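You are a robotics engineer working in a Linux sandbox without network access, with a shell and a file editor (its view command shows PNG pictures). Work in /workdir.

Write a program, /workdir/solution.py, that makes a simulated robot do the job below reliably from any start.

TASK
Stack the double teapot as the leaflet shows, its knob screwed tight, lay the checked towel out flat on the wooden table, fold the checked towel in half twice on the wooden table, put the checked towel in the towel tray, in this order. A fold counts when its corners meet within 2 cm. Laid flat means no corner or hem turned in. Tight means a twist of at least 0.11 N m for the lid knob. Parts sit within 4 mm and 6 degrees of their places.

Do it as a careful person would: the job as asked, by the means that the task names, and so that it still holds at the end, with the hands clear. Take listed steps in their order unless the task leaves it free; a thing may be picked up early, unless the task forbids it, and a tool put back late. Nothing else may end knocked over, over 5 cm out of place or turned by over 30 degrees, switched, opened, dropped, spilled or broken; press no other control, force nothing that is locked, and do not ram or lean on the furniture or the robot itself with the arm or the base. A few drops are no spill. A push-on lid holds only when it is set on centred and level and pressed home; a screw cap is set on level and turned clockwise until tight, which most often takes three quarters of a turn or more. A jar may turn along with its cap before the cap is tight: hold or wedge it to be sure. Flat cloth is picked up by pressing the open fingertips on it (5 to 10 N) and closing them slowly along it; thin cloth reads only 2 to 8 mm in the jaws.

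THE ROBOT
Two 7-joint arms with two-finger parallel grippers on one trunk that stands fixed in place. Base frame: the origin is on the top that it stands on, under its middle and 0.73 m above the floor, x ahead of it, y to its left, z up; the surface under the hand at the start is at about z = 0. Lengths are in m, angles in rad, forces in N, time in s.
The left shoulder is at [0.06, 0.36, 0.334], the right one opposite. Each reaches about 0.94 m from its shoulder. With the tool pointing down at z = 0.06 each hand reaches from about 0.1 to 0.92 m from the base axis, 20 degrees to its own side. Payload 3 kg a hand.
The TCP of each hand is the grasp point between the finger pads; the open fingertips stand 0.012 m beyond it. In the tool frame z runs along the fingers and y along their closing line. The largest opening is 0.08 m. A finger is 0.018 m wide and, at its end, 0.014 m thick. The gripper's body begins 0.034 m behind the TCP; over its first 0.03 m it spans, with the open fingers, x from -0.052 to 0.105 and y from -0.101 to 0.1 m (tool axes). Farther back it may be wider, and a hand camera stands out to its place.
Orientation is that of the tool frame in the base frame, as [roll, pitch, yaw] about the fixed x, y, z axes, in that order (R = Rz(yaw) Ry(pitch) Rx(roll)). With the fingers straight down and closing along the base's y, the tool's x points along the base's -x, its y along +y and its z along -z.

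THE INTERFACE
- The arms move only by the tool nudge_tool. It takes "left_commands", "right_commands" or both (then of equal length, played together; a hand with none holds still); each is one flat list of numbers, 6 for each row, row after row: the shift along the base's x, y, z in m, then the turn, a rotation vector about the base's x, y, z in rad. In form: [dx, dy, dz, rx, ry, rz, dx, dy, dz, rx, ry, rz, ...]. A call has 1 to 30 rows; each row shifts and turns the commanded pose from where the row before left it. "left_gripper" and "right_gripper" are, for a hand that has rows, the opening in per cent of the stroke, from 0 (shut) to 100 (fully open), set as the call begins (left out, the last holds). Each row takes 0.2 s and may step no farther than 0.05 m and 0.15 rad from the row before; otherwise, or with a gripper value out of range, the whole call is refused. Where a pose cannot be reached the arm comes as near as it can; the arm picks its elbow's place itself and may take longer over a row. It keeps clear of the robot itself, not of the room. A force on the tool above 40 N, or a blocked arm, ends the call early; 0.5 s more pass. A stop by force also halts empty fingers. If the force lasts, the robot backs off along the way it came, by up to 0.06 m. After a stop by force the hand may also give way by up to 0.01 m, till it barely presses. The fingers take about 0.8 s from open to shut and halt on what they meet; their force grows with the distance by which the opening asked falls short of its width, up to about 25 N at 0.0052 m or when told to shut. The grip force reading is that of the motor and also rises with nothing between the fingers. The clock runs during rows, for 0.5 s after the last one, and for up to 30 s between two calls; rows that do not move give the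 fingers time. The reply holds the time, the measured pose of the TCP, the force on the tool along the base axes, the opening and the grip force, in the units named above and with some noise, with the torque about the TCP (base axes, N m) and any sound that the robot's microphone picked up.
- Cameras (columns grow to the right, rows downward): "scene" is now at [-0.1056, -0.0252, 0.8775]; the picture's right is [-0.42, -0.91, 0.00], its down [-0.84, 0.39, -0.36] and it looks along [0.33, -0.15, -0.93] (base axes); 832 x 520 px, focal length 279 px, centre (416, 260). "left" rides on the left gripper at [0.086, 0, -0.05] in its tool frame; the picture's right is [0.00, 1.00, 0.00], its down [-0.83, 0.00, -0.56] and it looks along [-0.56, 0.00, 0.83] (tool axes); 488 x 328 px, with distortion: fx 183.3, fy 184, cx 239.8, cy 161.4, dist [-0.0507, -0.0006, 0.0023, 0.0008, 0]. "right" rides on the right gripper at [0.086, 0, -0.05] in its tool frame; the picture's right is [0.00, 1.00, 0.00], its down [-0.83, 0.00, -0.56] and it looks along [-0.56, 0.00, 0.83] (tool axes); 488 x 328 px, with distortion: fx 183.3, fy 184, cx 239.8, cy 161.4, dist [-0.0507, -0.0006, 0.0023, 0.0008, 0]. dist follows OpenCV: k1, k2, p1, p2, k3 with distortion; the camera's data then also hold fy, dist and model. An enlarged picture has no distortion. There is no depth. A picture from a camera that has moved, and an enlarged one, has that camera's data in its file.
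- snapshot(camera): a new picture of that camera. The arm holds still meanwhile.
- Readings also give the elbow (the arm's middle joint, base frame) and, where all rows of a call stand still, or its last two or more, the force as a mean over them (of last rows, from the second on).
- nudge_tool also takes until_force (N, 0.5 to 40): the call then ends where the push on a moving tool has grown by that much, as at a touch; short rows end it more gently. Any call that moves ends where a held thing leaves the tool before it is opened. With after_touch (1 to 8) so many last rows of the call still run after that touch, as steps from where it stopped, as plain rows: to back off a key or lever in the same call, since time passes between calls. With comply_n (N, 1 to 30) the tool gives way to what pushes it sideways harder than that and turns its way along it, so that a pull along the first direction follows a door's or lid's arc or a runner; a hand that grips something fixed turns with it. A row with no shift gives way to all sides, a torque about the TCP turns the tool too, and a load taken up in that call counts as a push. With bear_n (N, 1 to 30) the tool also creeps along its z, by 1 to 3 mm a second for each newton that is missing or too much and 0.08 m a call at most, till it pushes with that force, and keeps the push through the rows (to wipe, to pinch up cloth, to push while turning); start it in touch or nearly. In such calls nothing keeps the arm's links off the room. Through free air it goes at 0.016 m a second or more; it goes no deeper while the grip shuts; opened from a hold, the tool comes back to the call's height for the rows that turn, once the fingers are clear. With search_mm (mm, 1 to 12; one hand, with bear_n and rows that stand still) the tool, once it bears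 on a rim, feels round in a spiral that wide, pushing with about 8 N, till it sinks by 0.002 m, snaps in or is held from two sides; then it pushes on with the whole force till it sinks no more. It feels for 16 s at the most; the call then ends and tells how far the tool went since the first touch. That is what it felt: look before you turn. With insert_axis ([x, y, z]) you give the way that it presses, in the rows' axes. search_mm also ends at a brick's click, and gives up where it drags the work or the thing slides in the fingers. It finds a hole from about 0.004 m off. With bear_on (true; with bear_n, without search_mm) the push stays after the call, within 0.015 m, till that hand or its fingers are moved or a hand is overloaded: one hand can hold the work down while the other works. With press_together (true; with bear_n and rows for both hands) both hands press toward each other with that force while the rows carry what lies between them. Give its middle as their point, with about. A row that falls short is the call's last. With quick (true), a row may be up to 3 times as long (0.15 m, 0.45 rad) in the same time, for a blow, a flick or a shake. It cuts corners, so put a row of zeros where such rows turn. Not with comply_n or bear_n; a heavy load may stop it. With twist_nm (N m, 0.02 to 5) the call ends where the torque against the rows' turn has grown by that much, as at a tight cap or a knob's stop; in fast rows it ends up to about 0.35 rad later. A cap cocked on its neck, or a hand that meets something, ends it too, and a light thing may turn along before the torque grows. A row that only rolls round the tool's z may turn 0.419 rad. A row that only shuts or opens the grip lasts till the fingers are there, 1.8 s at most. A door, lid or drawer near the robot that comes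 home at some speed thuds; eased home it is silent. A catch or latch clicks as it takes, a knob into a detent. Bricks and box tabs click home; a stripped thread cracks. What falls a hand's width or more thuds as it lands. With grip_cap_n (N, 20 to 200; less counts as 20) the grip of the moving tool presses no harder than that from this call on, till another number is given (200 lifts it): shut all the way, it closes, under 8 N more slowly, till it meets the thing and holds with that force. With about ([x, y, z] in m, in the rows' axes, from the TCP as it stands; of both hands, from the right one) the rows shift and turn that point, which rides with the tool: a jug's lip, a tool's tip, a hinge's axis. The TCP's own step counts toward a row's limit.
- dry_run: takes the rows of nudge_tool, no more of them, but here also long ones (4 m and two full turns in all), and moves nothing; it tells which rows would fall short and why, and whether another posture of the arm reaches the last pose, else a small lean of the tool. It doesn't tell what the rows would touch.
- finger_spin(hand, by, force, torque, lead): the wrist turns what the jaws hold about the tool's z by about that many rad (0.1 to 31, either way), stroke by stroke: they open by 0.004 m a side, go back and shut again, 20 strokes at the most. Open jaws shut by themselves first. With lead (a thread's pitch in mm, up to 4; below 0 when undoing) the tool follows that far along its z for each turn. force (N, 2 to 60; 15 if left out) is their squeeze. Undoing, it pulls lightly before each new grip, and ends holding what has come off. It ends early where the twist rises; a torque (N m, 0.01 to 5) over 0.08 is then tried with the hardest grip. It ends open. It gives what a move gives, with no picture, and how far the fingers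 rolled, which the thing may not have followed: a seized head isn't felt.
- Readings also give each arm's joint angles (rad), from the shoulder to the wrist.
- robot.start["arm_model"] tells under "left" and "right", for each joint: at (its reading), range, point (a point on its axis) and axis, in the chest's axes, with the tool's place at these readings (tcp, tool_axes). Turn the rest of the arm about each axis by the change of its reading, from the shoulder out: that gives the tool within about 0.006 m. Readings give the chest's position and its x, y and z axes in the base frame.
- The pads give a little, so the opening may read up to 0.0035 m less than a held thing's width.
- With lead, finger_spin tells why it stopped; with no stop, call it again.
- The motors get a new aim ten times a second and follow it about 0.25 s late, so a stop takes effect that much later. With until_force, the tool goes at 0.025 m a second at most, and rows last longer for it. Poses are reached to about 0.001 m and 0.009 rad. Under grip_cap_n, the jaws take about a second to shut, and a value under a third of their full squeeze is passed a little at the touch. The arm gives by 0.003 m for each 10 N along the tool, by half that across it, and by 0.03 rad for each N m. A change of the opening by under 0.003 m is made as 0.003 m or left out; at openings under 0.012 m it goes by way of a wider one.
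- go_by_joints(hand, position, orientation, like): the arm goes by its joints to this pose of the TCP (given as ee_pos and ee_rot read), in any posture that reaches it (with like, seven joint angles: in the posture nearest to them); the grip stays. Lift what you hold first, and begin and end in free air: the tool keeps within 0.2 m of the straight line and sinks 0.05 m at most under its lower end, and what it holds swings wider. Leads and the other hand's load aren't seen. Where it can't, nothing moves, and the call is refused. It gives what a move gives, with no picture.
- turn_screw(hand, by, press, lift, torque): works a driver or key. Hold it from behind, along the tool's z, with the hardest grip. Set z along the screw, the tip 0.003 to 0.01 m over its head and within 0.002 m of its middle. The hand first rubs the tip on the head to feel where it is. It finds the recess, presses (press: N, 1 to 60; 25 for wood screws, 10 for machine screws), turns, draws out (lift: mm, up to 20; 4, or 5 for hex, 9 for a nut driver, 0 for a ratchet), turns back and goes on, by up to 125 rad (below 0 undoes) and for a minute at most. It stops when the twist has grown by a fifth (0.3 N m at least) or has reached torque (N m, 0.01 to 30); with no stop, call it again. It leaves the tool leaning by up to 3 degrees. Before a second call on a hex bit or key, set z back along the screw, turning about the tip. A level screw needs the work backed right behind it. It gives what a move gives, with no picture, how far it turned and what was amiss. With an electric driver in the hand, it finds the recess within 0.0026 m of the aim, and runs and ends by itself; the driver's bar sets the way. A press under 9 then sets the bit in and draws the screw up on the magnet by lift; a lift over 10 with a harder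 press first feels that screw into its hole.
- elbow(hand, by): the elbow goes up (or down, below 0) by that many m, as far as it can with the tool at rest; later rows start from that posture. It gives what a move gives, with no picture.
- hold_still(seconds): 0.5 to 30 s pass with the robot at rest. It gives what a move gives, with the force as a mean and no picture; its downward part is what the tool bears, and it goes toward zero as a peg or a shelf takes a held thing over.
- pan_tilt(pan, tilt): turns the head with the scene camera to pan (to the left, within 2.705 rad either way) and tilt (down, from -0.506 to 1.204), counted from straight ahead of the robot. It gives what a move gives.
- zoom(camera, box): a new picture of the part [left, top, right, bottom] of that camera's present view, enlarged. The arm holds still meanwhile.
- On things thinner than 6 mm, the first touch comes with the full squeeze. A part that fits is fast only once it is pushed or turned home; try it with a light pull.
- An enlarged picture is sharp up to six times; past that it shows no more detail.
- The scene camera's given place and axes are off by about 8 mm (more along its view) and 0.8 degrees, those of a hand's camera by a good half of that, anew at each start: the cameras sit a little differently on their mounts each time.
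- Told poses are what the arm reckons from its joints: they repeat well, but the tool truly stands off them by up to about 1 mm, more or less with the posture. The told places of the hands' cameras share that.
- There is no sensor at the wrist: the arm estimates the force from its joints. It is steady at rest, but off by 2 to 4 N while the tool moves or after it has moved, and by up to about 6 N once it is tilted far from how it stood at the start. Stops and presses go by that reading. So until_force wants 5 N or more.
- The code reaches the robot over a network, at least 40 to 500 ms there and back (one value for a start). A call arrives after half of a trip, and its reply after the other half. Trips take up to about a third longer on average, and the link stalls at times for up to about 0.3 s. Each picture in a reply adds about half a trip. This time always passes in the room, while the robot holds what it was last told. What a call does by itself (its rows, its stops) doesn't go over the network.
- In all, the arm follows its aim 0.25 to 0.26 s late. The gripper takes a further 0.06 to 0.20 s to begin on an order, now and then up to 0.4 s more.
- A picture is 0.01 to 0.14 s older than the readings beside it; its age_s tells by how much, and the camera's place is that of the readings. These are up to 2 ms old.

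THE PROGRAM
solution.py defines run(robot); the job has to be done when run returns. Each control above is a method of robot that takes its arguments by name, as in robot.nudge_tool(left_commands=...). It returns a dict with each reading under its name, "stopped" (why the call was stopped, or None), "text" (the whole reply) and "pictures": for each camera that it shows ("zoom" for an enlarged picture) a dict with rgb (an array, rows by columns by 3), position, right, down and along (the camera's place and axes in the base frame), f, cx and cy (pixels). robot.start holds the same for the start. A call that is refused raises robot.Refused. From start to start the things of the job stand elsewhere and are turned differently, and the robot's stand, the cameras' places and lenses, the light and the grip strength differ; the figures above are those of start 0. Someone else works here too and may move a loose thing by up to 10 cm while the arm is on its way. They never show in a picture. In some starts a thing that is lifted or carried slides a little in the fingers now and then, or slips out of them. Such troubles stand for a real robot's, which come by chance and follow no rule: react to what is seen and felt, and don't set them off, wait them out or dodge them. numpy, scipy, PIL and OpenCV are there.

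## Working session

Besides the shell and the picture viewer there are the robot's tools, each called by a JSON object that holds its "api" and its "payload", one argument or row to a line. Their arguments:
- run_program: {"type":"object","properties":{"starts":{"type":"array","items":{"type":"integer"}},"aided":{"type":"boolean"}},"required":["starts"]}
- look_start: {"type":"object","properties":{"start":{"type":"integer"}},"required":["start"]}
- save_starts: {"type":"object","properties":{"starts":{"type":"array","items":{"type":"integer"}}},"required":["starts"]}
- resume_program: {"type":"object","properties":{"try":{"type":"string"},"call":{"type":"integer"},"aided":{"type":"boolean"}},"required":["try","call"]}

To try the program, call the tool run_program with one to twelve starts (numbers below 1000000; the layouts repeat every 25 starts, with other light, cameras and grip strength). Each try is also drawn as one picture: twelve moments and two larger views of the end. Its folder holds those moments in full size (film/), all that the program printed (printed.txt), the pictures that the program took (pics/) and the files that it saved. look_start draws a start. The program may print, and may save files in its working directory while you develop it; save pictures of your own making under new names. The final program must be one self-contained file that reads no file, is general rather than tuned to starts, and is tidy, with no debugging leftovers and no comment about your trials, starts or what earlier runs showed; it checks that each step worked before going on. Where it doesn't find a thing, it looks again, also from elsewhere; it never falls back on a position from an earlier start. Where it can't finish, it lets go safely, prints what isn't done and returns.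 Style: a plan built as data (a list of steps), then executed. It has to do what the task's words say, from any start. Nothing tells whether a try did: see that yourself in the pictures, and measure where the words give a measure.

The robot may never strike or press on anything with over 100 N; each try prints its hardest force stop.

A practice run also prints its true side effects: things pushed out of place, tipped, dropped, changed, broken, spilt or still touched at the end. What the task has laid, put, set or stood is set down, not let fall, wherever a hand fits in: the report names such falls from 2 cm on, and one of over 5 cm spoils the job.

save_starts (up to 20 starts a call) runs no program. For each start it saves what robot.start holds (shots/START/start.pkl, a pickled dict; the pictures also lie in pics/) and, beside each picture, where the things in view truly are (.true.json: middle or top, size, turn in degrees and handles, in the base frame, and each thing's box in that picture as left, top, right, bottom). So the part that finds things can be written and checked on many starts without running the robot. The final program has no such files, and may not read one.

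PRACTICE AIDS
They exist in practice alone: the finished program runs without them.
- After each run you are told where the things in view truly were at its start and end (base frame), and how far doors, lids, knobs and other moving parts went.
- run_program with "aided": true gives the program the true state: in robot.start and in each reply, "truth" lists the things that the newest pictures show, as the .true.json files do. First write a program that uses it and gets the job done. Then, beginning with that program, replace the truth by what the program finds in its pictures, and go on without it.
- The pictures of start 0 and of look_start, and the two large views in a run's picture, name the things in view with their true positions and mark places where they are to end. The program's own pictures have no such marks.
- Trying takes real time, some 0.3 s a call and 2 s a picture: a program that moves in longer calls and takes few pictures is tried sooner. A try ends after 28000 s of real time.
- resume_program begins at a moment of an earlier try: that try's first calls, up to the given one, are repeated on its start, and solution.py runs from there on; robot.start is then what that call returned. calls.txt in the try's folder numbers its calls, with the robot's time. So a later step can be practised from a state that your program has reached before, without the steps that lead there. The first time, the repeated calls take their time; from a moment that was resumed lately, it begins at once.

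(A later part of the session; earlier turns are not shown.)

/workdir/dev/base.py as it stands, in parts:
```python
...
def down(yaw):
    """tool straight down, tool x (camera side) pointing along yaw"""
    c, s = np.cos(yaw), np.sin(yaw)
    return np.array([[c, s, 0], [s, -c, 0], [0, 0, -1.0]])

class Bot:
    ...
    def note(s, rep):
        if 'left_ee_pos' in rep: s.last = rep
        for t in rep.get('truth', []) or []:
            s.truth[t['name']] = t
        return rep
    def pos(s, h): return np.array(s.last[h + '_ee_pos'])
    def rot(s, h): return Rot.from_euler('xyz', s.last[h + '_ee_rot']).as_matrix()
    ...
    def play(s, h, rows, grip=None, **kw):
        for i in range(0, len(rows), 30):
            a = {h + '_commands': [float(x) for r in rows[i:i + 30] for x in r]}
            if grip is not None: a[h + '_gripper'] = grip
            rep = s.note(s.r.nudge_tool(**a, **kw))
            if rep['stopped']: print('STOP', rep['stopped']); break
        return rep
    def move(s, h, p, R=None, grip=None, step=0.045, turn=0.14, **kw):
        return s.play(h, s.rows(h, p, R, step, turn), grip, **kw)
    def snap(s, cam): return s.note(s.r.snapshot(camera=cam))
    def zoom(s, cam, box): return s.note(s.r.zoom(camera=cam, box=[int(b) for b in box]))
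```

View /workdir/pics/a.png

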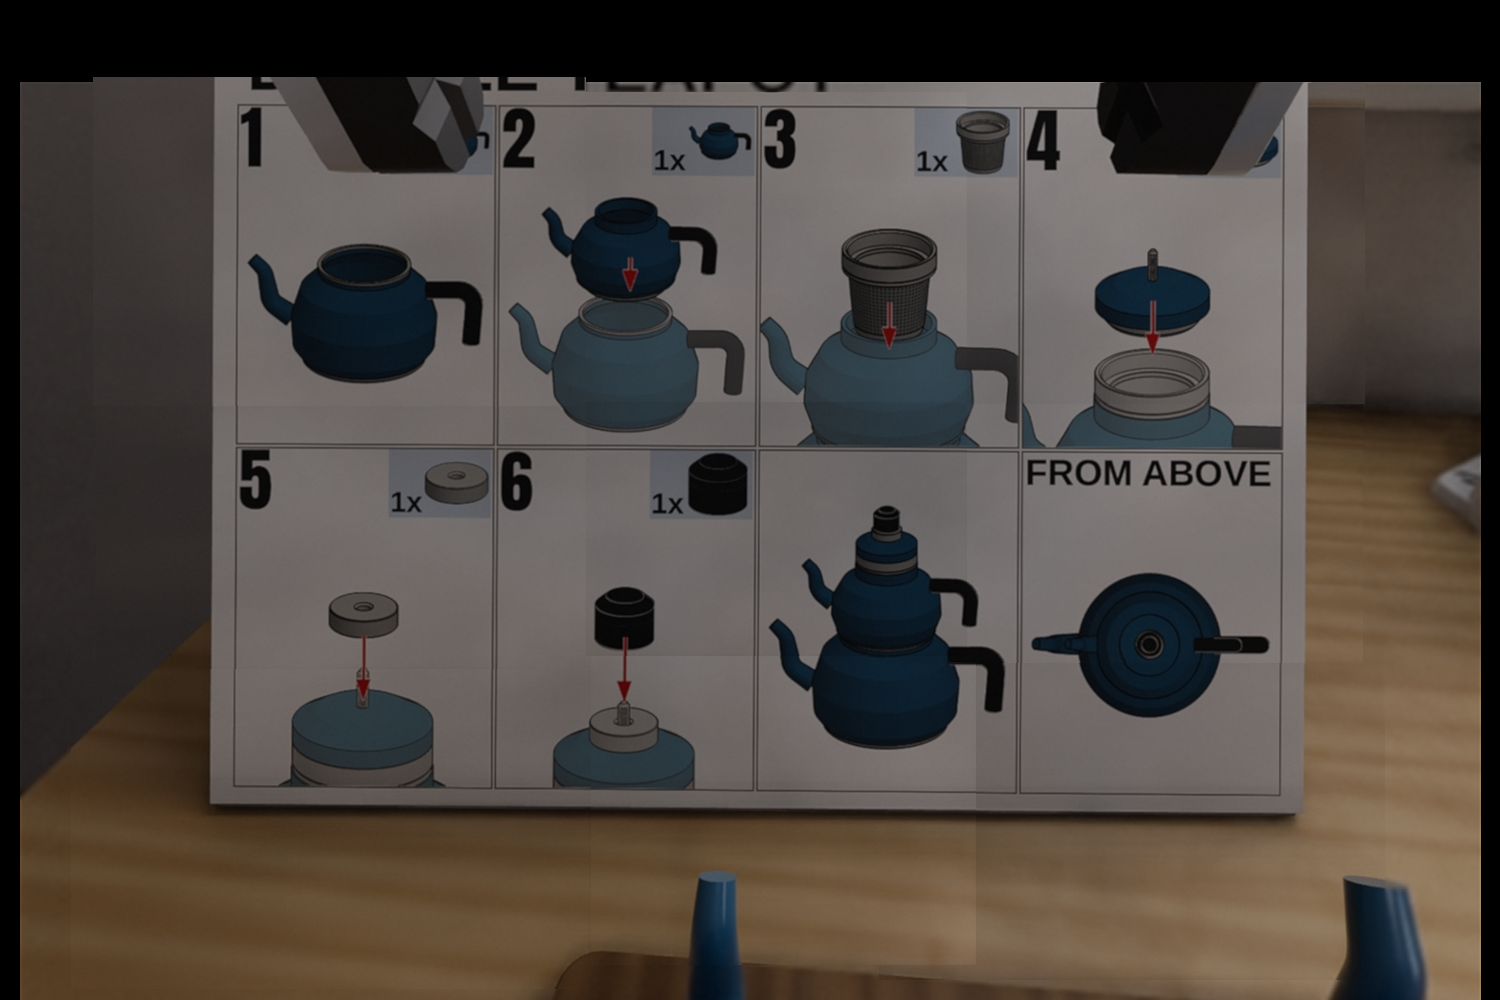

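```bash
cd /workdir; cat >> dev/base.py <<'EOF'

def project(P, X):
    d = np.atleast_2d(X) - np.array(P['position'])
    z = d @ np.array(P['along']); x = d @ np.array(P['right']) / z; y = d @ np.array(P['down']) / z
    if 'dist' in P:
        k1, k2, p1, p2, _ = P['dist']; r2 = x*x + y*y; g = 1 + k1*r2 + k2*r2*r2
        x, y = x*g + 2*p1*x*y + p2*(r2 + 2*x*x), y*g + p1*(r2 + 2*y*y) + 2*p2*x*y
    return np.stack([P['f']*x + P['cx'], P.get('fy', P['f'])*y + P['cy']], 1)
CAM_P = np.array([0.086, 0, -0.05]); CAM_R = np.array([[0, 1, 0], [-0.8275, 0, -0.5615], [-0.5615, 0, 0.8275]])
def handcam(b, h):
    R = b.rot(h); A = CAM_R @ R.T
    return dict(position=b.pos(h) + R @ CAM_P, right=A[0], down=A[1], along=A[2], f=183.3, fy=184, cx=239.8, cy=161.4, dist=[-0.0507, -0.0006, 0.0023, 0.0008, 0])
def zoom_at(b, h, X, rad):
    P = handcam(b, h) if h != 'scene' else b.r.start['pictures']['scene']
    u, v = project(P, X)[0]; d = (np.array(X) - P['position']) @ P['along']
    r = max(P['f'] * rad / d, 27); W, H = (488, 328) if h != 'scene' else (832, 520)
    box = [max(0, u - r*1.488), max(0, v - r), min(W, u + r*1.488), min(H, v + r)]
    return b.zoom(h, box)
def tilted(yaw, t):
    R = down(yaw); return R @ Rot.from_rotvec([0, -t, 0]).as_matrix()
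EOF
cat dev/base.py > solution.py; cat >> solution.py <<'EOF'
import time
def run(robot):
    b = Bot(robot); T = dict(b.truth)
    c = lambda n: np.array(T[n]['centre'])
    t0=time.time()
    b.move('left', [0.45, 0.25, 0.35])
    # side view of the kettle
    R = tilted(np.radians(135), 0.6)
    b.move('right', [0.36, -0.15, 0.3], R)
    r = b.move('right', [0.36, -0.12, 0.085], R); print(r['text'])
    b.snap('right')
    zoom_at(b, 'right', c('enamel kettle'), 0.09)
    zoom_at(b, 'right', c('enamel kettle')+[0,0,0.04], 0.04)
    b.move('right', [0.36, -0.15, 0.3], R)
    # top views
    for n, rad in (('enamel kettle',0.09), ('enamel teapot',0.07), ('tea strainer',0.04), ('teapot lid',0.04), ('lid knob',0.02), ('knob collar',0.02)):
        R = down(np.radians(150))
        top = T[n]['foot_top_z'][1]
        p = np.array([c(n)[0], c(n)[1], max(0.13, top+0.06)]) - R[:,0]*0.04
        b.move('right', [p[0],p[1],0.2], R); r = b.move('right', p, R); print(n, r['right_ee_pos'], p, r['stopped'])
        zoom_at(b, 'right', c(n), rad)
        b.move('right', [p[0],p[1],0.2], R)
    # look at the right hand with the left camera
    b.move('right', [0.5,-0.1,0.2], down(np.pi))
    b.move('left', [0.5,0.2,0.25], tilted(np.pi/2, 0.9))
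    b.snap('left')
    zoom_at(b, 'left', b.pos('right')+[0,0,0.04], 0.09)
    b.move('right', [0.5,-0.1,0.2], down(np.pi*1.5))
    zoom_at(b, 'left', b.pos('right')+[0,0,0.04], 0.09)
    zoom_at(b, 'left', b.pos('right')+[0,0,0.01], 0.04)
    b.snap('right')
    print(time.time()-t0)
EOF
```

```text
(no output)
```

{"api": "run_program", "payload": {
  "starts": [0],
  "aided": true
}}

```text
start 0: the program ran to its end; ended at 40 s after 39 calls; force stops 0; side effects: none; picture: runs/006_start0/film.png
truly, at the start (base frame, m): enamel kettle middle [0.559, -0.315, 0.06], turned 45.0 degrees; enamel teapot middle [0.643, -0.446, 0.05], turned 45.0 degrees; tea strainer middle [0.757, -0.478, 0.028], turned 127.0 degrees; teapot lid middle [0.852, -0.378, 0.02], turned 0.0 degrees; knob collar middle [0.612, -0.112, 0.004], turned 166.0 degrees; lid knob middle [0.751, -0.333, 0.02], turned -158.0 degrees; checked towel middle [0.356, -0.076, 0.01], its own corners [[0.54, -0.034, 0.001], [0.321, 0.109, 0.019], [0.355, -0.083, 0.014], [0.387, -0.279, 0.002]], 59% lying open; wooden table top [0.265, -0.251, 0.0], turned 135.0 degrees; towel tray top [0.182, 0.142, 0.004], turned 123.0 degrees; teapot leaflet middle [0.471, -0.629, 0.133], turned 139.0 degrees; drying board middle [0.622, -0.339, 0.005], turned 135.0 degrees
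truly, at the end (base frame, m): enamel kettle middle [0.559, -0.315, 0.06], turned 45.0 degrees; enamel teapot middle [0.643, -0.446, 0.05], turned 45.0 degrees; tea strainer middle [0.757, -0.478, 0.028], turned 127.0 degrees; teapot lid middle [0.852, -0.378, 0.02], turned 0.0 degrees; knob collar middle [0.612, -0.112, 0.004], turned 166.0 degrees; lid knob middle [0.751, -0.333, 0.02], turned -158.0 degrees; checked towel middle [0.356, -0.076, 0.01], its own corners [[0.54, -0.034, 0.001], [0.321, 0.109, 0.019], [0.355, -0.083, 0.014], [0.387, -0.279, 0.002]], 59% lying open; wooden table top [0.265, -0.251, 0.0], turned 135.0 degrees; towel tray top [0.182, 0.142, 0.004], turned 123.0 degrees; drying board middle [0.622, -0.339, 0.005], turned 135.0 degrees; towel tray middle [0.182, 0.142, 0.015], turned 123.0 degrees
t: 5.6
left_ee_pos: [0.4499, 0.2496, 0.3501]
left_ee_rot: [-3.14, -0.002, -3.136]
left_wrist_force: [-1.3, -0.2, 0.4]
left_torque: [-0.06, -0.12, -0.04]
left_finger_gap: 0.08
left_finger_force: 0.0
left_joint angles: [0.335, -0.45, -0.054, 2.484, -0.024, 1.11, 0.302]
left_elbow: [0.0019, 0.385, 0.654]
right_ee_pos: [0.3603, -0.1199, 0.086]
right_ee_rot: [3.14, 0.604, 2.361]
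right_wrist_force: [0.4, 1.7, 0.3]
right_torque: [0.02, 0.12, 0.13]
right_finger_gap: 0.08
right_finger_force: 0.1
right_joint angles: [-0.848, -0.663, 1.92, 2.74, 0.129, 0.346, 1.745]
right_elbow: [-0.025, -0.146, 0.5648]
right joints allow a turn about the tool's z of: [0.698, -6.109]
chest position: [-0.0, -0.0002, 0.3341]
chest axes: [[1.0, 0.0, 0.0], [0.0, 1.0, 0.0], [0.0, 0.0, 1.0]]
head pan, tilt: [-0.435, 1.197]
enamel kettle [0.5937, -0.3366, 0.1698] [ 0.5936 -0.335   0.17  ] None
enamel teapot [0.678, -0.4657, 0.1495] [ 0.6776 -0.466   0.149 ] None
tea strainer [0.7921, -0.498, 0.1303] [ 0.7916 -0.498   0.13  ] None
teapot lid [0.8626, -0.42, 0.1906] [ 0.8866 -0.398   0.13  ] None
lid knob [0.7859, -0.3534, 0.131] [ 0.7856 -0.353   0.13  ] None
knob collar [0.6472, -0.1329, 0.1305] [ 0.6466 -0.132   0.13  ] None
34.21690320968628
```

```bash
cd /workdir; cat > dev/mont.py <<'EOF'
import sys,cv2,numpy as np,glob,os
# usage: mont.py out cols scale files...
out,cols,sc=sys.argv[1],int(sys.argv[2]),float(sys.argv[3]); fs=sys.argv[4:]
ims=[]
for f in fs:
    im=cv2.imread(f); im=cv2.resize(im,(int(488*sc),int(328*sc)),interpolation=cv2.INTER_CUBIC if sc*488>im.shape[1] else cv2.INTER_AREA)
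    g=os.environ.get('G')
    if g: im=(255*(im/255.)**float(g)).astype(np.uint8)
    cv2.putText(im,os.path.basename(f)[:-4],(3,14),0,0.45,(0,255,0),1); ims.append(im)
while len(ims)%cols: ims.append(np.zeros_like(ims[0]))
cv2.imwrite(out,np.vstack([np.hstack(ims[i:i+cols]) for i in range(0,len(ims),cols)]))
EOF
python3 dev/mont.py pics/a.png 3 1.0 $(ls runs/006_start0/pics/*.png | tail -n +4); cat runs/006_start0/printed.txt | grep -i reach
```

```text
(no output)
```

View /workdir/pics/a.png

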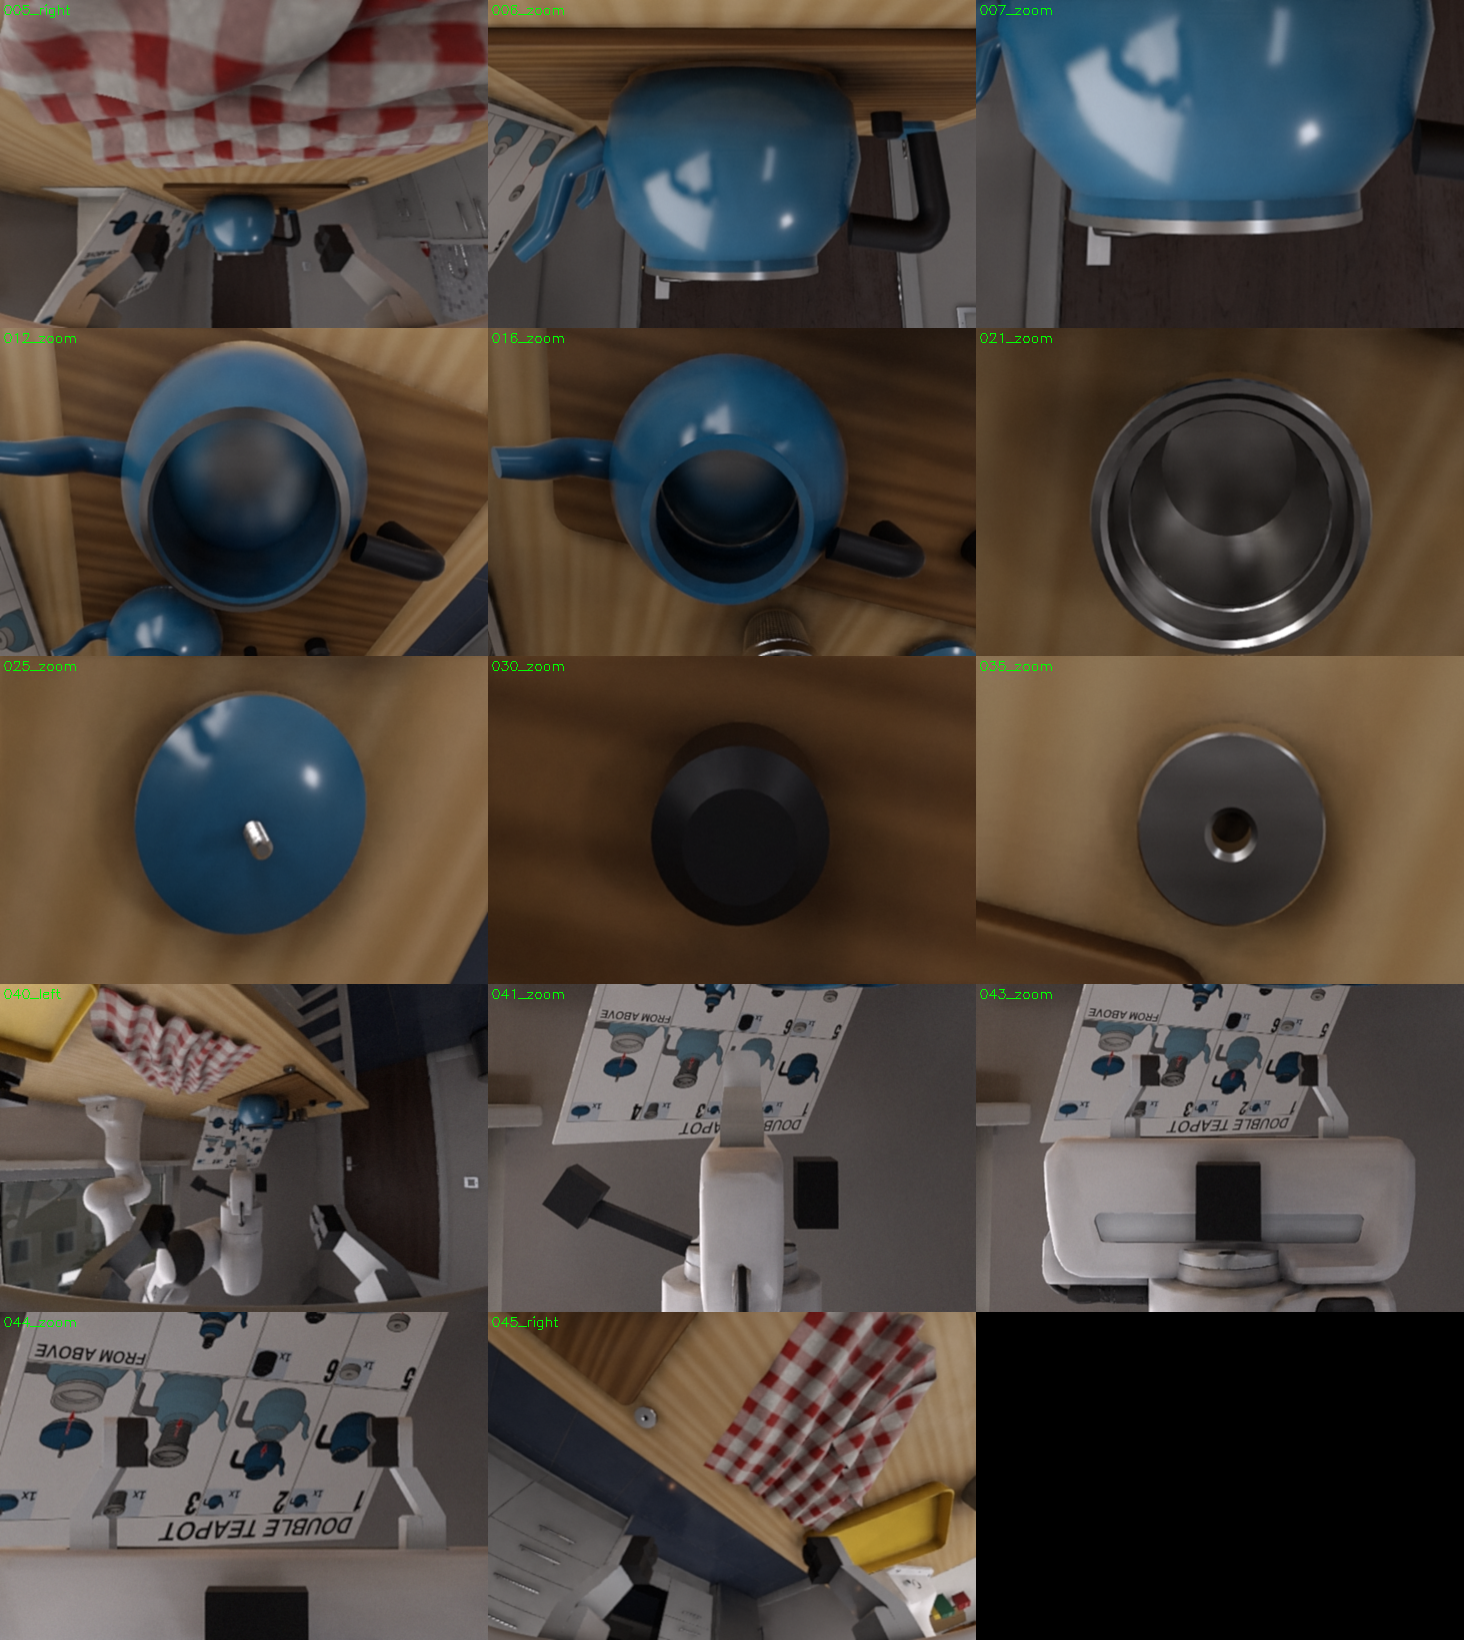

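```bash
cd /workdir; cat dev/base.py > solution.py; cat >> solution.py <<'EOF'
import time
def st(b,h,tag):
    l=b.last; print(tag, l['t'], l[h+'_ee_pos'], l[h+'_ee_rot'], 'F',l[h+'_wrist_force'], 'T',l[h+'_torque'], 'gap',l[h+'_finger_gap'], l[h+'_finger_force'], l['stopped'], [x for x in l['text'].split('\n') if not x.startswith(('left','right','chest','head','t:'))])
def run(robot):
    b = Bot(robot); T = dict(b.truth); h='right'
    c = lambda n: np.array(T[n]['centre'])
    b.move('left', [0.45, 0.25, 0.35])
    # multi-view pictures for calibration and geometry
    views=[]
    for n, rad in (('enamel kettle',0.1), ('enamel teapot',0.08)):
      for yaw,t,d in ((135,0,0.2),(200,0.0,0.25),(270,0,0.2),(340,0.0,0.16),(135,0.5,0.18),(225,-0.3,0.2),(315,0.55,0.2)):
        R = tilted(np.radians(yaw), t)
        tgt = c(n)+[0,0,0.02]
        dirn = R @ np.array([-0.35,0,0.937])
        p = tgt - dirn*(d+0.04) - R@CAM_P
        p[2]=max(p[2],0.15)
        cur=b.pos(h); 
        y0=np.degrees(np.arctan2(b.rot(h)[1,0],b.rot(h)[0,0]))
        if y0<45: y0+=360
        b.move(h,[cur[0],cur[1],0.24])
        if abs(y0-yaw)>150: b.move(h,[0.55,-0.3,0.26],down(np.radians((y0+yaw)/2)))
        b.move(h,[p[0],p[1],0.24],R); b.move(h,p,R); b.play(h,[[0]*6]*2)
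        r=zoom_at(b,h,tgt,rad); views.append((n,dict(b.last,pictures=None),r['pictures']['zoom']))
    pickle.dump((views,T),open('views.pkl','wb'))
EOF
```

```text
(no output)
```

{"api": "run_program", "payload": {
  "starts": [9],
  "aided": true
}}

```text
start 9: the program ran to its end; ended at 101 s after 74 calls; force stops 0; side effects: none; picture: runs/007_start9/film.png
truly, at the start (base frame, m): enamel kettle middle [0.523, -0.28, 0.06], turned 45.0 degrees; enamel teapot middle [0.608, -0.411, 0.05], turned 45.0 degrees; tea strainer middle [0.743, -0.435, 0.028], turned 123.0 degrees; teapot lid middle [0.653, -0.172, 0.03], turned -129.0 degrees; knob collar middle [0.801, -0.359, 0.004], turned 76.0 degrees; lid knob middle [0.719, -0.314, 0.02], turned 67.0 degrees; checked towel middle [0.354, -0.063, 0.01], its own corners [[0.539, -0.028, 0.001], [0.317, 0.134, 0.001], [0.353, -0.07, 0.013], [0.375, -0.267, 0.002]], 59% lying open; wooden table top [0.23, -0.216, 0.0], turned 135.0 degrees; towel tray top [0.164, 0.176, 0.004], turned 123.0 degrees; teapot leaflet middle [0.409, -0.563, 0.133], turned 140.0 degrees; drying board middle [0.587, -0.304, 0.005], turned 135.0 degrees
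truly, at the end (base frame, m): enamel kettle middle [0.523, -0.28, 0.06], turned 45.0 degrees; enamel teapot middle [0.608, -0.411, 0.05], turned 45.0 degrees; tea strainer middle [0.743, -0.435, 0.028], turned 123.0 degrees; teapot lid middle [0.653, -0.172, 0.03], turned -129.0 degrees; knob collar middle [0.801, -0.359, 0.004], turned 76.0 degrees; lid knob middle [0.719, -0.314, 0.02], turned 67.0 degrees; checked towel middle [0.354, -0.063, 0.01], its own corners [[0.539, -0.028, 0.001], [0.317, 0.134, 0.001], [0.353, -0.07, 0.013], [0.375, -0.267, 0.002]], 59% lying open; wooden table top [0.23, -0.216, 0.0], turned 135.0 degrees; towel tray top [0.164, 0.176, 0.004], turned 123.0 degrees; drying board middle [0.587, -0.304, 0.005], turned 135.0 degrees; teapot leaflet middle [0.409, -0.563, 0.133], turned 140.0 degrees
```

```bash
cd /workdir; ls runs/007_start9; python3 dev/mont.py pics/a.png 4 0.75 $(ls runs/007_start9/pics/*.png | tail -n +4)
```

```text
calls.txt
film
film.png
pics
printed.txt
solution.py
views.pkl
```

View /workdir/pics/a.png

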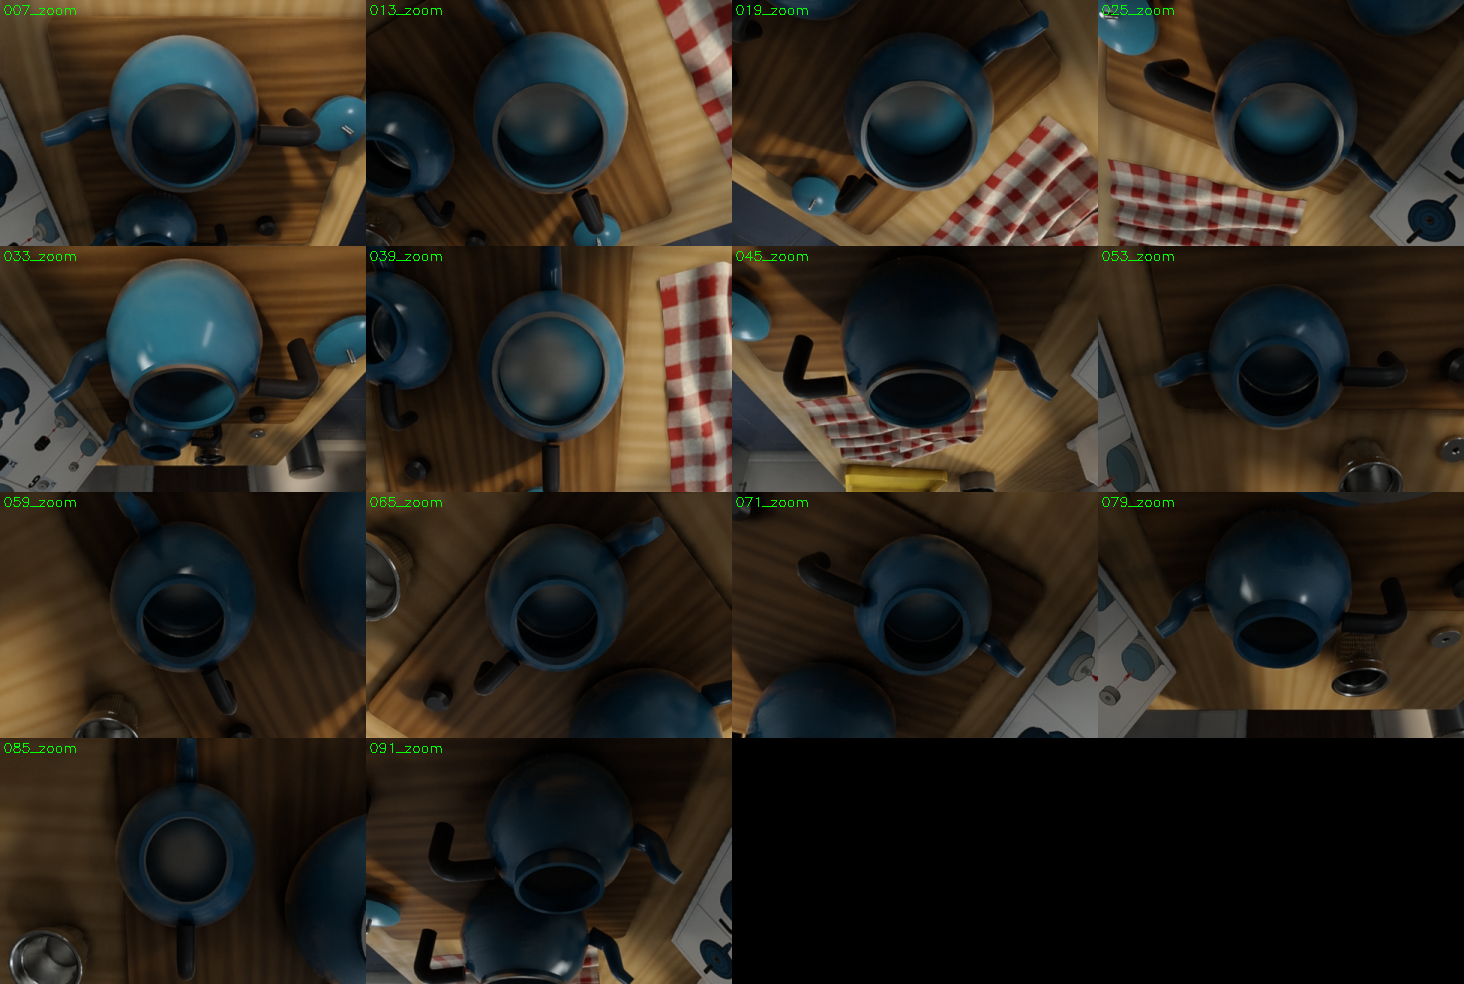

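```bash
cd /workdir; cat >> dev/base.py <<'EOF'
def st(b,h,tag):
    l=b.last; print(tag, l['t'], l[h+'_ee_pos'], l[h+'_ee_rot'], 'F',l[h+'_wrist_force'], 'T',l[h+'_torque'], 'gap',l[h+'_finger_gap'], l[h+'_finger_force'], l['stopped'], [x for x in l['text'].split('\n') if not x.startswith(('left_','right_','left j','right j','chest','head','t:'))])
def still(b,h,n=2,grip=None,**kw): return b.play(h,[[0]*6]*n,grip,**kw)
def exact(b,h,p,R=None,**kw):
    b.move(h,p,R,**kw); b.move(h,p,R)
EOF
cat dev/base.py > solution.py; cat >> solution.py <<'EOF'
def run(robot):
    b = Bot(robot); T = dict(b.truth); h='right'
    c = lambda n: np.array(T[n]['centre'])
    b.move('left', [0.42, 0.0, 0.2], tilted(np.radians(115),0.8))
    K = c('enamel kettle')
    R = down(np.radians(135))
    def look():
        zoom_at(b,'left',[K[0],K[1],b.pos(h)[2]-0.02],0.06)
    for n, dz, zs in (('enamel teapot',0.001,0.20),('tea strainer',0.002,0.245),('teapot lid',-0.013,0.23),('knob collar',0.005,0.25),('lid knob',-0.005,0.25)):
        p=c(n); z=T[n]['foot_top_z'][1]+dz
        b.move(h,[b.pos(h)[0],b.pos(h)[1],0.27]); b.move(h,[p[0],p[1],0.27],R,grip=100)
        exact(b,h,[p[0],p[1],z+0.04],R); b.move(h,[p[0],p[1],z],R,step=0.01); st(b,h,n+' at')
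        still(b,h,1,0); st(b,h,'closed')
        b.move(h,[p[0],p[1],z+0.03],R,step=0.01); b.move(h,[p[0],p[1],0.27],R); still(b,h,3); st(b,h,'lifted')
        b.snap(h)
        exact(b,h,[K[0],K[1],0.27],R); exact(b,h,[K[0],K[1],zs],R); st(b,h,'above'); look()
        b.move(h,[K[0],K[1],zs-0.08],R,step=0.005,until_force=6); st(b,h,'down'); still(b,h,3); st(b,h,'still'); look()
        if n=='lid knob':
            r=b.note(robot.finger_spin(hand=h,by=12,torque=0.15,lead=1.0)); st(b,h,'spin'); look()
        still(b,h,3,100); st(b,h,'open')
        b.move(h,b.pos(h)+[0,0,0.04],R,step=0.02); look(); print(b.truth[n])
EOF
```

```text
(no output)
```

{"api": "run_program", "payload": {
  "starts": [9],
  "aided": true
}}

```text
start 9: the program ran to its end; ended at 158 s after 108 calls; force stops 1, the hardest at 40 N; side effects: none; picture: runs/008_start9/film.png
truly, at the start (base frame, m): enamel kettle middle [0.523, -0.28, 0.06], turned 45.0 degrees; enamel teapot middle [0.608, -0.411, 0.05], turned 45.0 degrees; tea strainer middle [0.743, -0.435, 0.028], turned 123.0 degrees; teapot lid middle [0.653, -0.172, 0.03], turned -129.0 degrees; knob collar middle [0.801, -0.359, 0.004], turned 76.0 degrees; lid knob middle [0.719, -0.314, 0.02], turned 67.0 degrees; checked towel middle [0.354, -0.063, 0.01], its own corners [[0.539, -0.028, 0.001], [0.317, 0.134, 0.001], [0.353, -0.07, 0.013], [0.375, -0.267, 0.002]], 59% lying open; wooden table top [0.23, -0.216, 0.0], turned 135.0 degrees; towel tray top [0.164, 0.176, 0.004], turned 123.0 degrees; teapot leaflet middle [0.409, -0.563, 0.133], turned 140.0 degrees; drying board middle [0.587, -0.304, 0.005], turned 135.0 degrees
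truly, at the end (base frame, m): enamel kettle middle [0.529, -0.287, 0.06], turned 57.0 degrees; enamel teapot middle [0.53, -0.287, 0.146], turned 69.0 degrees; tea strainer middle [0.528, -0.284, 0.171], turned 143.0 degrees; teapot lid middle [0.525, -0.274, 0.21], turned -119.0 degrees; knob collar middle [0.589, -0.345, 0.014], turned -128.0 degrees; lid knob middle [0.364, -0.28, 0.012], turned 87.0 degrees; checked towel middle [0.354, -0.063, 0.01], its own corners [[0.539, -0.028, 0.001], [0.317, 0.134, 0.001], [0.353, -0.07, 0.013], [0.375, -0.267, 0.002]], 59% lying open; wooden table top [0.23, -0.216, 0.0], turned 135.0 degrees; towel tray top [0.164, 0.176, 0.004], turned 123.0 degrees; drying board middle [0.587, -0.304, 0.005], turned 135.0 degrees; teapot leaflet middle [0.409, -0.563, 0.133], turned 140.0 degrees; towel tray middle [0.164, 0.176, 0.015], turned 123.0 degrees
 [0.5239, -0.2796, 0.2421] [3.14, 0.0, 2.354] F [0.6, -0.3, 1.2] T [0.14, 0.05, 0.08] gap 0.0269 33.1 None ['stops so far: 1, the hardest at 40 N']
open 108.4 [0.5239, -0.2796, 0.2421] [3.14, 0.0, 2.354] F [0.5, 0.0, 1.5] T [0.1, 0.03, 0.08] gap 0.0801 0.0 None ['stops so far: 1, the hardest at 40 N']
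{'name': 'knob collar', 'centre': [0.526, -0.283, 0.228], 'size': [0.029, 0.028, 0.008], 'yaw': 51.0, 'tilt': 44, 'foot_top_z': [0.211, 0.244]}
lid knob at 117.0 [0.7188, -0.3138, 0.0251] [-3.14, -0.002, 2.354] F [-0.7, -0.4, 1.6] T [0.04, 0.03, -0.05] gap 0.0801 0.0 None ['stops so far: 1, the hardest at 40 N']
closed 118.5 [0.7187, -0.3138, 0.025] [-3.14, -0.002, 2.354] F [-0.6, -0.6, 1.7] T [0.04, 0.04, -0.04] gap 0.0238 32.8 None ['stops so far: 1, the hardest at 40 N']
lifted 123.2 [0.7193, -0.3135, 0.2698] [3.14, 0.0, 2.363] F [0.3, 0.7, 1.9] T [-0.13, 0.06, -0.17] gap 0.0238 32.8 None ['stops so far: 1, the hardest at 40 N']
above 128.1 [0.5224, -0.2801, 0.2507] [-3.138, -0.005, 2.361] F [0.3, 1.4, 0.8] T [-0.15, 0.07, 0.03] gap 0.0238 32.6 None ['stops so far: 1, the hardest at 40 N']
STOP stopped in row 3 (right hand): the force on the tool changed by as much as was asked; the commanded pose now lies on the row's line, as far along as the tool got
down 129.8 [0.5228, -0.2799, 0.2444] [-3.138, -0.005, 2.361] F [0.0, 1.3, 2.1] T [-0.27, 0.14, 0.08] gap 0.0238 32.8 stopped in row 3 (right hand): the force on the tool changed by as much as was asked; the commanded pose now lies on the row's line, as far along as the tool got ['stops so far: 1, the hardest at 40 N', "stopped in row 3 (right hand): the force on the tool changed by as much as was asked; the commanded pose now lies on the row's line, as far along as the tool got"]
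still 131.2 [0.5227, -0.28, 0.2444] [-3.138, -0.005, 2.361] F [0.2, 1.2, 2.1] T [-0.26, 0.16, 0.07] gap 0.0238 32.6 None ['stops so far: 1, the hardest at 40 N']
spin 150.7 [0.5228, -0.2796, 0.2416] [-3.141, -0.007, -1.487] F [1.1, 1.4, 2.3] T [-0.31, 0.2, 0.16] gap 0.0 15.5 the grip shut on nothing ['heard: thud, thud', 'stops so far: 1, the hardest at 40 N', 'fingers rolled: 0.698', 'strokes: 1', 'stopped: the grip shut on nothing']
open 153.2 [0.5228, -0.2796, 0.2416] [-3.141, -0.007, -1.487] F [0.9, 1.5, 2.2] T [-0.33, 0.18, 0.17] gap 0.0801 0.0 None ['stops so far: 1, the hardest at 40 N']
{'name': 'lid knob', 'centre': [0.364, -0.28, 0.012], 'size': [0.025, 0.025, 0.02], 'yaw': 87.0, 'tilt': 89, 'foot_top_z': [-0.005, 0.03]}
```

```bash
cd /workdir; cut -c1-330 runs/008_start9/printed.txt | head -42; python3 dev/mont.py pics/a.png 4 0.75 $(ls runs/008_start9/pics/*.png | tail -n +4)
```

```text
enamel teapot at 10.0 [0.6085, -0.4108, 0.0905] [3.14, 0.005, 2.358] F [0.9, -1.4, 3.2] T [0.15, -0.17, 0.08] gap 0.0801 0.0 None []
closed 11.8 [0.6086, -0.4099, 0.0904] [-3.141, 0.005, 2.36] F [-0.5, 0.5, 3.9] T [-0.01, 0.08, -0.07] gap 0.0599 33.7 None []
lifted 16.0 [0.6078, -0.4111, 0.2704] [-3.139, -0.004, 2.353] F [0.0, 0.3, -1.1] T [-0.1, -0.02, 0.01] gap 0.0599 33.6 None []
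above 20.9 [0.5232, -0.2798, 0.2003] [-3.142, 0.0, 2.36] F [-0.2, 1.3, 0.4] T [-0.17, -0.09, 0.05] gap 0.0599 33.0 None []
STOP stopped in row 6 (right hand): the force on the tool changed by as much as was asked; the commanded pose now lies on the row's line, as far along as the tool got
down 23.2 [0.5223, -0.2799, 0.1825] [-3.142, 0.0, 2.36] F [0.1, 0.8, -1.6] T [-0.21, -0.03, 0.03] gap 0.0599 33.2 stopped in row 6 (right hand): the force on the tool changed by as much as was asked; the commanded pose now lies on the row's line, as far along as the tool got ["stopped in row 6 (right hand): the force on the tool
still 24.5 [0.5224, -0.2799, 0.1827] [-3.142, 0.0, 2.36] F [0.2, 0.8, -1.5] T [-0.22, -0.02, 0.03] gap 0.0599 33.2 None []
open 26.4 [0.5224, -0.2799, 0.1826] [-3.142, 0.0, 2.36] F [-0.1, 0.9, 0.7] T [-0.03, -0.02, 0.0] gap 0.0798 0.0 None []
{'name': 'enamel teapot', 'centre': [0.526, -0.277, 0.142], 'size': [0.178, 0.106, 0.079], 'yaw': 46.0, 'tilt': 0, 'foot_top_z': [0.102, 0.181]}
tea strainer at 35.4 [0.7426, -0.4345, 0.0569] [-3.142, 0.004, 2.361] F [-1.1, 0.3, 2.1] T [0.07, -0.14, 0.14] gap 0.0798 0.1 None []
closed 37.2 [0.7425, -0.4348, 0.057] [-3.142, 0.006, 2.361] F [-0.8, 0.0, 2.3] T [0.1, -0.15, 0.16] gap 0.0577 32.7 None []
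lifted 41.8 [0.7425, -0.4346, 0.2694] [-3.14, 0.0, 2.358] F [0.3, 0.8, 1.4] T [0.03, -0.13, -0.04] gap 0.0577 33.0 None []
above 47.1 [0.5229, -0.2796, 0.2447] [-3.141, 0.0, 2.358] F [-0.1, -0.1, 1.7] T [0.01, -0.05, 0.2] gap 0.0577 33.2 None []
STOP stopped in row 12 (right hand): the force on the tool changed by as much as was asked; the commanded pose now lies on the row's line, as far along as the tool got
down 50.5 [0.5233, -0.2799, 0.1959] [3.142, 0.002, 2.36] F [1.2, 1.1, 0.7] T [-0.17, 0.27, 0.01] gap 0.0577 33.1 stopped in row 12 (right hand): the force on the tool changed by as much as was asked; the commanded pose now lies on the row's line, as far along as the tool got ["stopped in row 12 (right hand): the force on the too
still 51.8 [0.5234, -0.28, 0.196] [3.142, 0.0, 2.36] F [1.1, 1.3, 0.6] T [-0.21, 0.28, 0.01] gap 0.0577 33.3 None []
open 53.9 [0.5234, -0.28, 0.196] [3.142, 0.0, 2.36] F [1.1, 1.2, 0.8] T [-0.18, 0.28, 0.01] gap 0.0798 0.1 None []
{'name': 'tea strainer', 'centre': [0.524, -0.28, 0.167], 'size': [0.059, 0.059, 0.055], 'yaw': 123.0, 'tilt': 0, 'foot_top_z': [0.139, 0.194]}
teapot lid at 62.5 [0.6584, -0.167, 0.0569] [-3.077, -0.005, 2.356] F [11.5, 10.5, 35.2] T [-1.69, 2.52, -0.21] gap 0.0798 0.0 None []
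STOP stopped in row 1 (right hand): the force on the tool passed its limit at 40 N (the readings are from after the stop); the commanded pose is now the measured one
closed 64.8 [0.6597, -0.166, 0.0568] [-3.11, -0.003, 2.358] F [2.1, 2.2, 3.2] T [-0.27, 0.19, 0.03] gap 0.0034 32.8 stopped in row 1 (right hand): the force on the tool passed its limit at 40 N (the readings are from after the stop); the commanded pose is now the measured one ['stops so far: 1, the hardest at 40 N', 'stopped in 
lifted 69.1 [0.6528, -0.1716, 0.2703] [-3.141, -0.002, 2.358] F [-0.2, 1.2, 0.8] T [-0.13, 0.0, -0.06] gap 0.0034 32.7 None ['stops so far: 1, the hardest at 40 N']
above 73.9 [0.5244, -0.2787, 0.2359] [3.136, 0.002, 2.354] F [-0.3, 4.8, 24.9] T [-0.11, 0.25, 0.0] gap 0.0036 33.4 None ['stops so far: 1, the hardest at 40 N']
STOP stopped in row 2 (right hand): the force on the tool changed by as much as was asked; the commanded pose now lies on the row's line, as far along as the tool got
down 75.4 [0.5245, -0.2786, 0.235] [3.136, 0.002, 2.356] F [-1.2, -0.4, 0.7] T [0.15, -0.1, -0.07] gap 0.0036 33.5 stopped in row 2 (right hand): the force on the tool changed by as much as was asked; the commanded pose now lies on the row's line, as far along as the tool got ['stops so far: 1, the hardest at 40 N', "stopped in 
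still 76.7 [0.5245, -0.2786, 0.2357] [3.136, 0.002, 2.354] F [-1.1, -0.2, 0.7] T [0.14, -0.09, -0.07] gap 0.0036 33.1 None ['stops so far: 1, the hardest at 40 N']
open 79.0 [0.5245, -0.2786, 0.2356] [3.136, 0.002, 2.354] F [-0.9, -0.4, 1.1] T [0.16, -0.07, -0.08] gap 0.0798 0.1 None ['stops so far: 1, the hardest at 40 N']
{'name': 'teapot lid', 'centre': [0.525, -0.278, 0.211], 'size': [0.059, 0.059, 0.039], 'yaw': -119.0, 'tilt': 13, 'foot_top_z': [0.182, 0.239]}
knob collar at 89.4 [0.8015, -0.3595, 0.0134] [-3.135, 0.004, 2.356] F [0.7, 1.3, 0.8] T [-0.03, 0.14, -0.14] gap 0.0798 0.1 None ['stops so far: 1, the hardest at 40 N']
closed 91.2 [0.8011, -0.3589, 0.0129] [-3.136, -0.004, 2.356] F [-0.4, 1.0, 1.6] T [-0.3, -0.08, 0.03] gap 0.028 33.1 None ['stops so far: 1, the hardest at 40 N']
lifted 96.0 [0.8017, -0.3582, 0.2693] [3.141, 0.002, 2.356] F [-0.7, 1.5, 1.3] T [-0.16, -0.09, -0.12] gap 0.028 33.4 None ['stops so far: 1, the hardest at 40 N']
above 102.8 [0.5235, -0.2796, 0.2505] [-3.14, -0.002, 2.355] F [0.5, 0.2, 0.8] T [-0.02, -0.05, 0.04] gap 0.0274 32.7 None ['stops so far: 1, the hardest at 40 N']
STOP stopped in row 4 (right hand): the force on the tool changed by as much as was asked; the commanded pose now lies on the row's line, as far along as the tool got
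down 104.8 [0.5238, -0.2796, 0.242] [-3.141, 0.0, 2.355] F [0.5, -0.2, 1.4] T [0.12, 0.03, 0.08] gap 0.0269 32.7 stopped in row 4 (right hand): the force on the tool changed by as much as was asked; the commanded pose now lies on the row's line, as far along as the tool got ['stops so far: 1, the hardest at 40 N', "stopped in ro
still 106.1 [0.5239, -0.2796, 0.2421] [3.14, 0.0, 2.354] F [0.6, -0.3, 1.2] T [0.14, 0.05, 0.08] gap 0.0269 33.1 None ['stops so far: 1, the hardest at 40 N']
open 108.4 [0.5239, -0.2796, 0.2421] [3.14, 0.0, 2.354] F [0.5, 0.0, 1.5] T [0.1, 0.03, 0.08] gap 0.0801 0.0 None ['stops so far: 1, the hardest at 40 N']
{'name': 'knob collar', 'centre': [0.526, -0.283, 0.228], 'size': [0.029, 0.028, 0.008], 'yaw': 51.0, 'tilt': 44, 'foot_top_z': [0.211, 0.244]}
lid knob at 117.0 [0.7188, -0.3138, 0.0251] [-3.14, -0.002, 2.354] F [-0.7, -0.4, 1.6] T [0.04, 0.03, -0.05] gap 0.0801 0.0 None ['stops so far: 1, the hardest at 40 N']
closed 118.5 [0.7187, -0.3138, 0.025] [-3.14, -0.002, 2.354] F [-0.6, -0.6, 1.7] T [0.04, 0.04, -0.04] gap 0.0238 32.8 None ['stops so far: 1, the hardest at 40 N']
lifted 123.2 [0.7193, -0.3135, 0.2698] [3.14, 0.0, 2.363] F [0.3, 0.7, 1.9] T [-0.13, 0.06, -0.17] gap 0.0238 32.8 None ['stops so far: 1, the hardest at 40 N']
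above 128.1 [0.5224, -0.2801, 0.2507] [-3.138, -0.005, 2.361] F [0.3, 1.4, 0.8] T [-0.15, 0.07, 0.03] gap 0.0238 32.6 None ['stops so far: 1, the hardest at 40 N']
STOP stopped in row 3 (right hand): the force on the tool changed by as much as was asked; the commanded pose now lies on the row's line, as far along as the tool got
```

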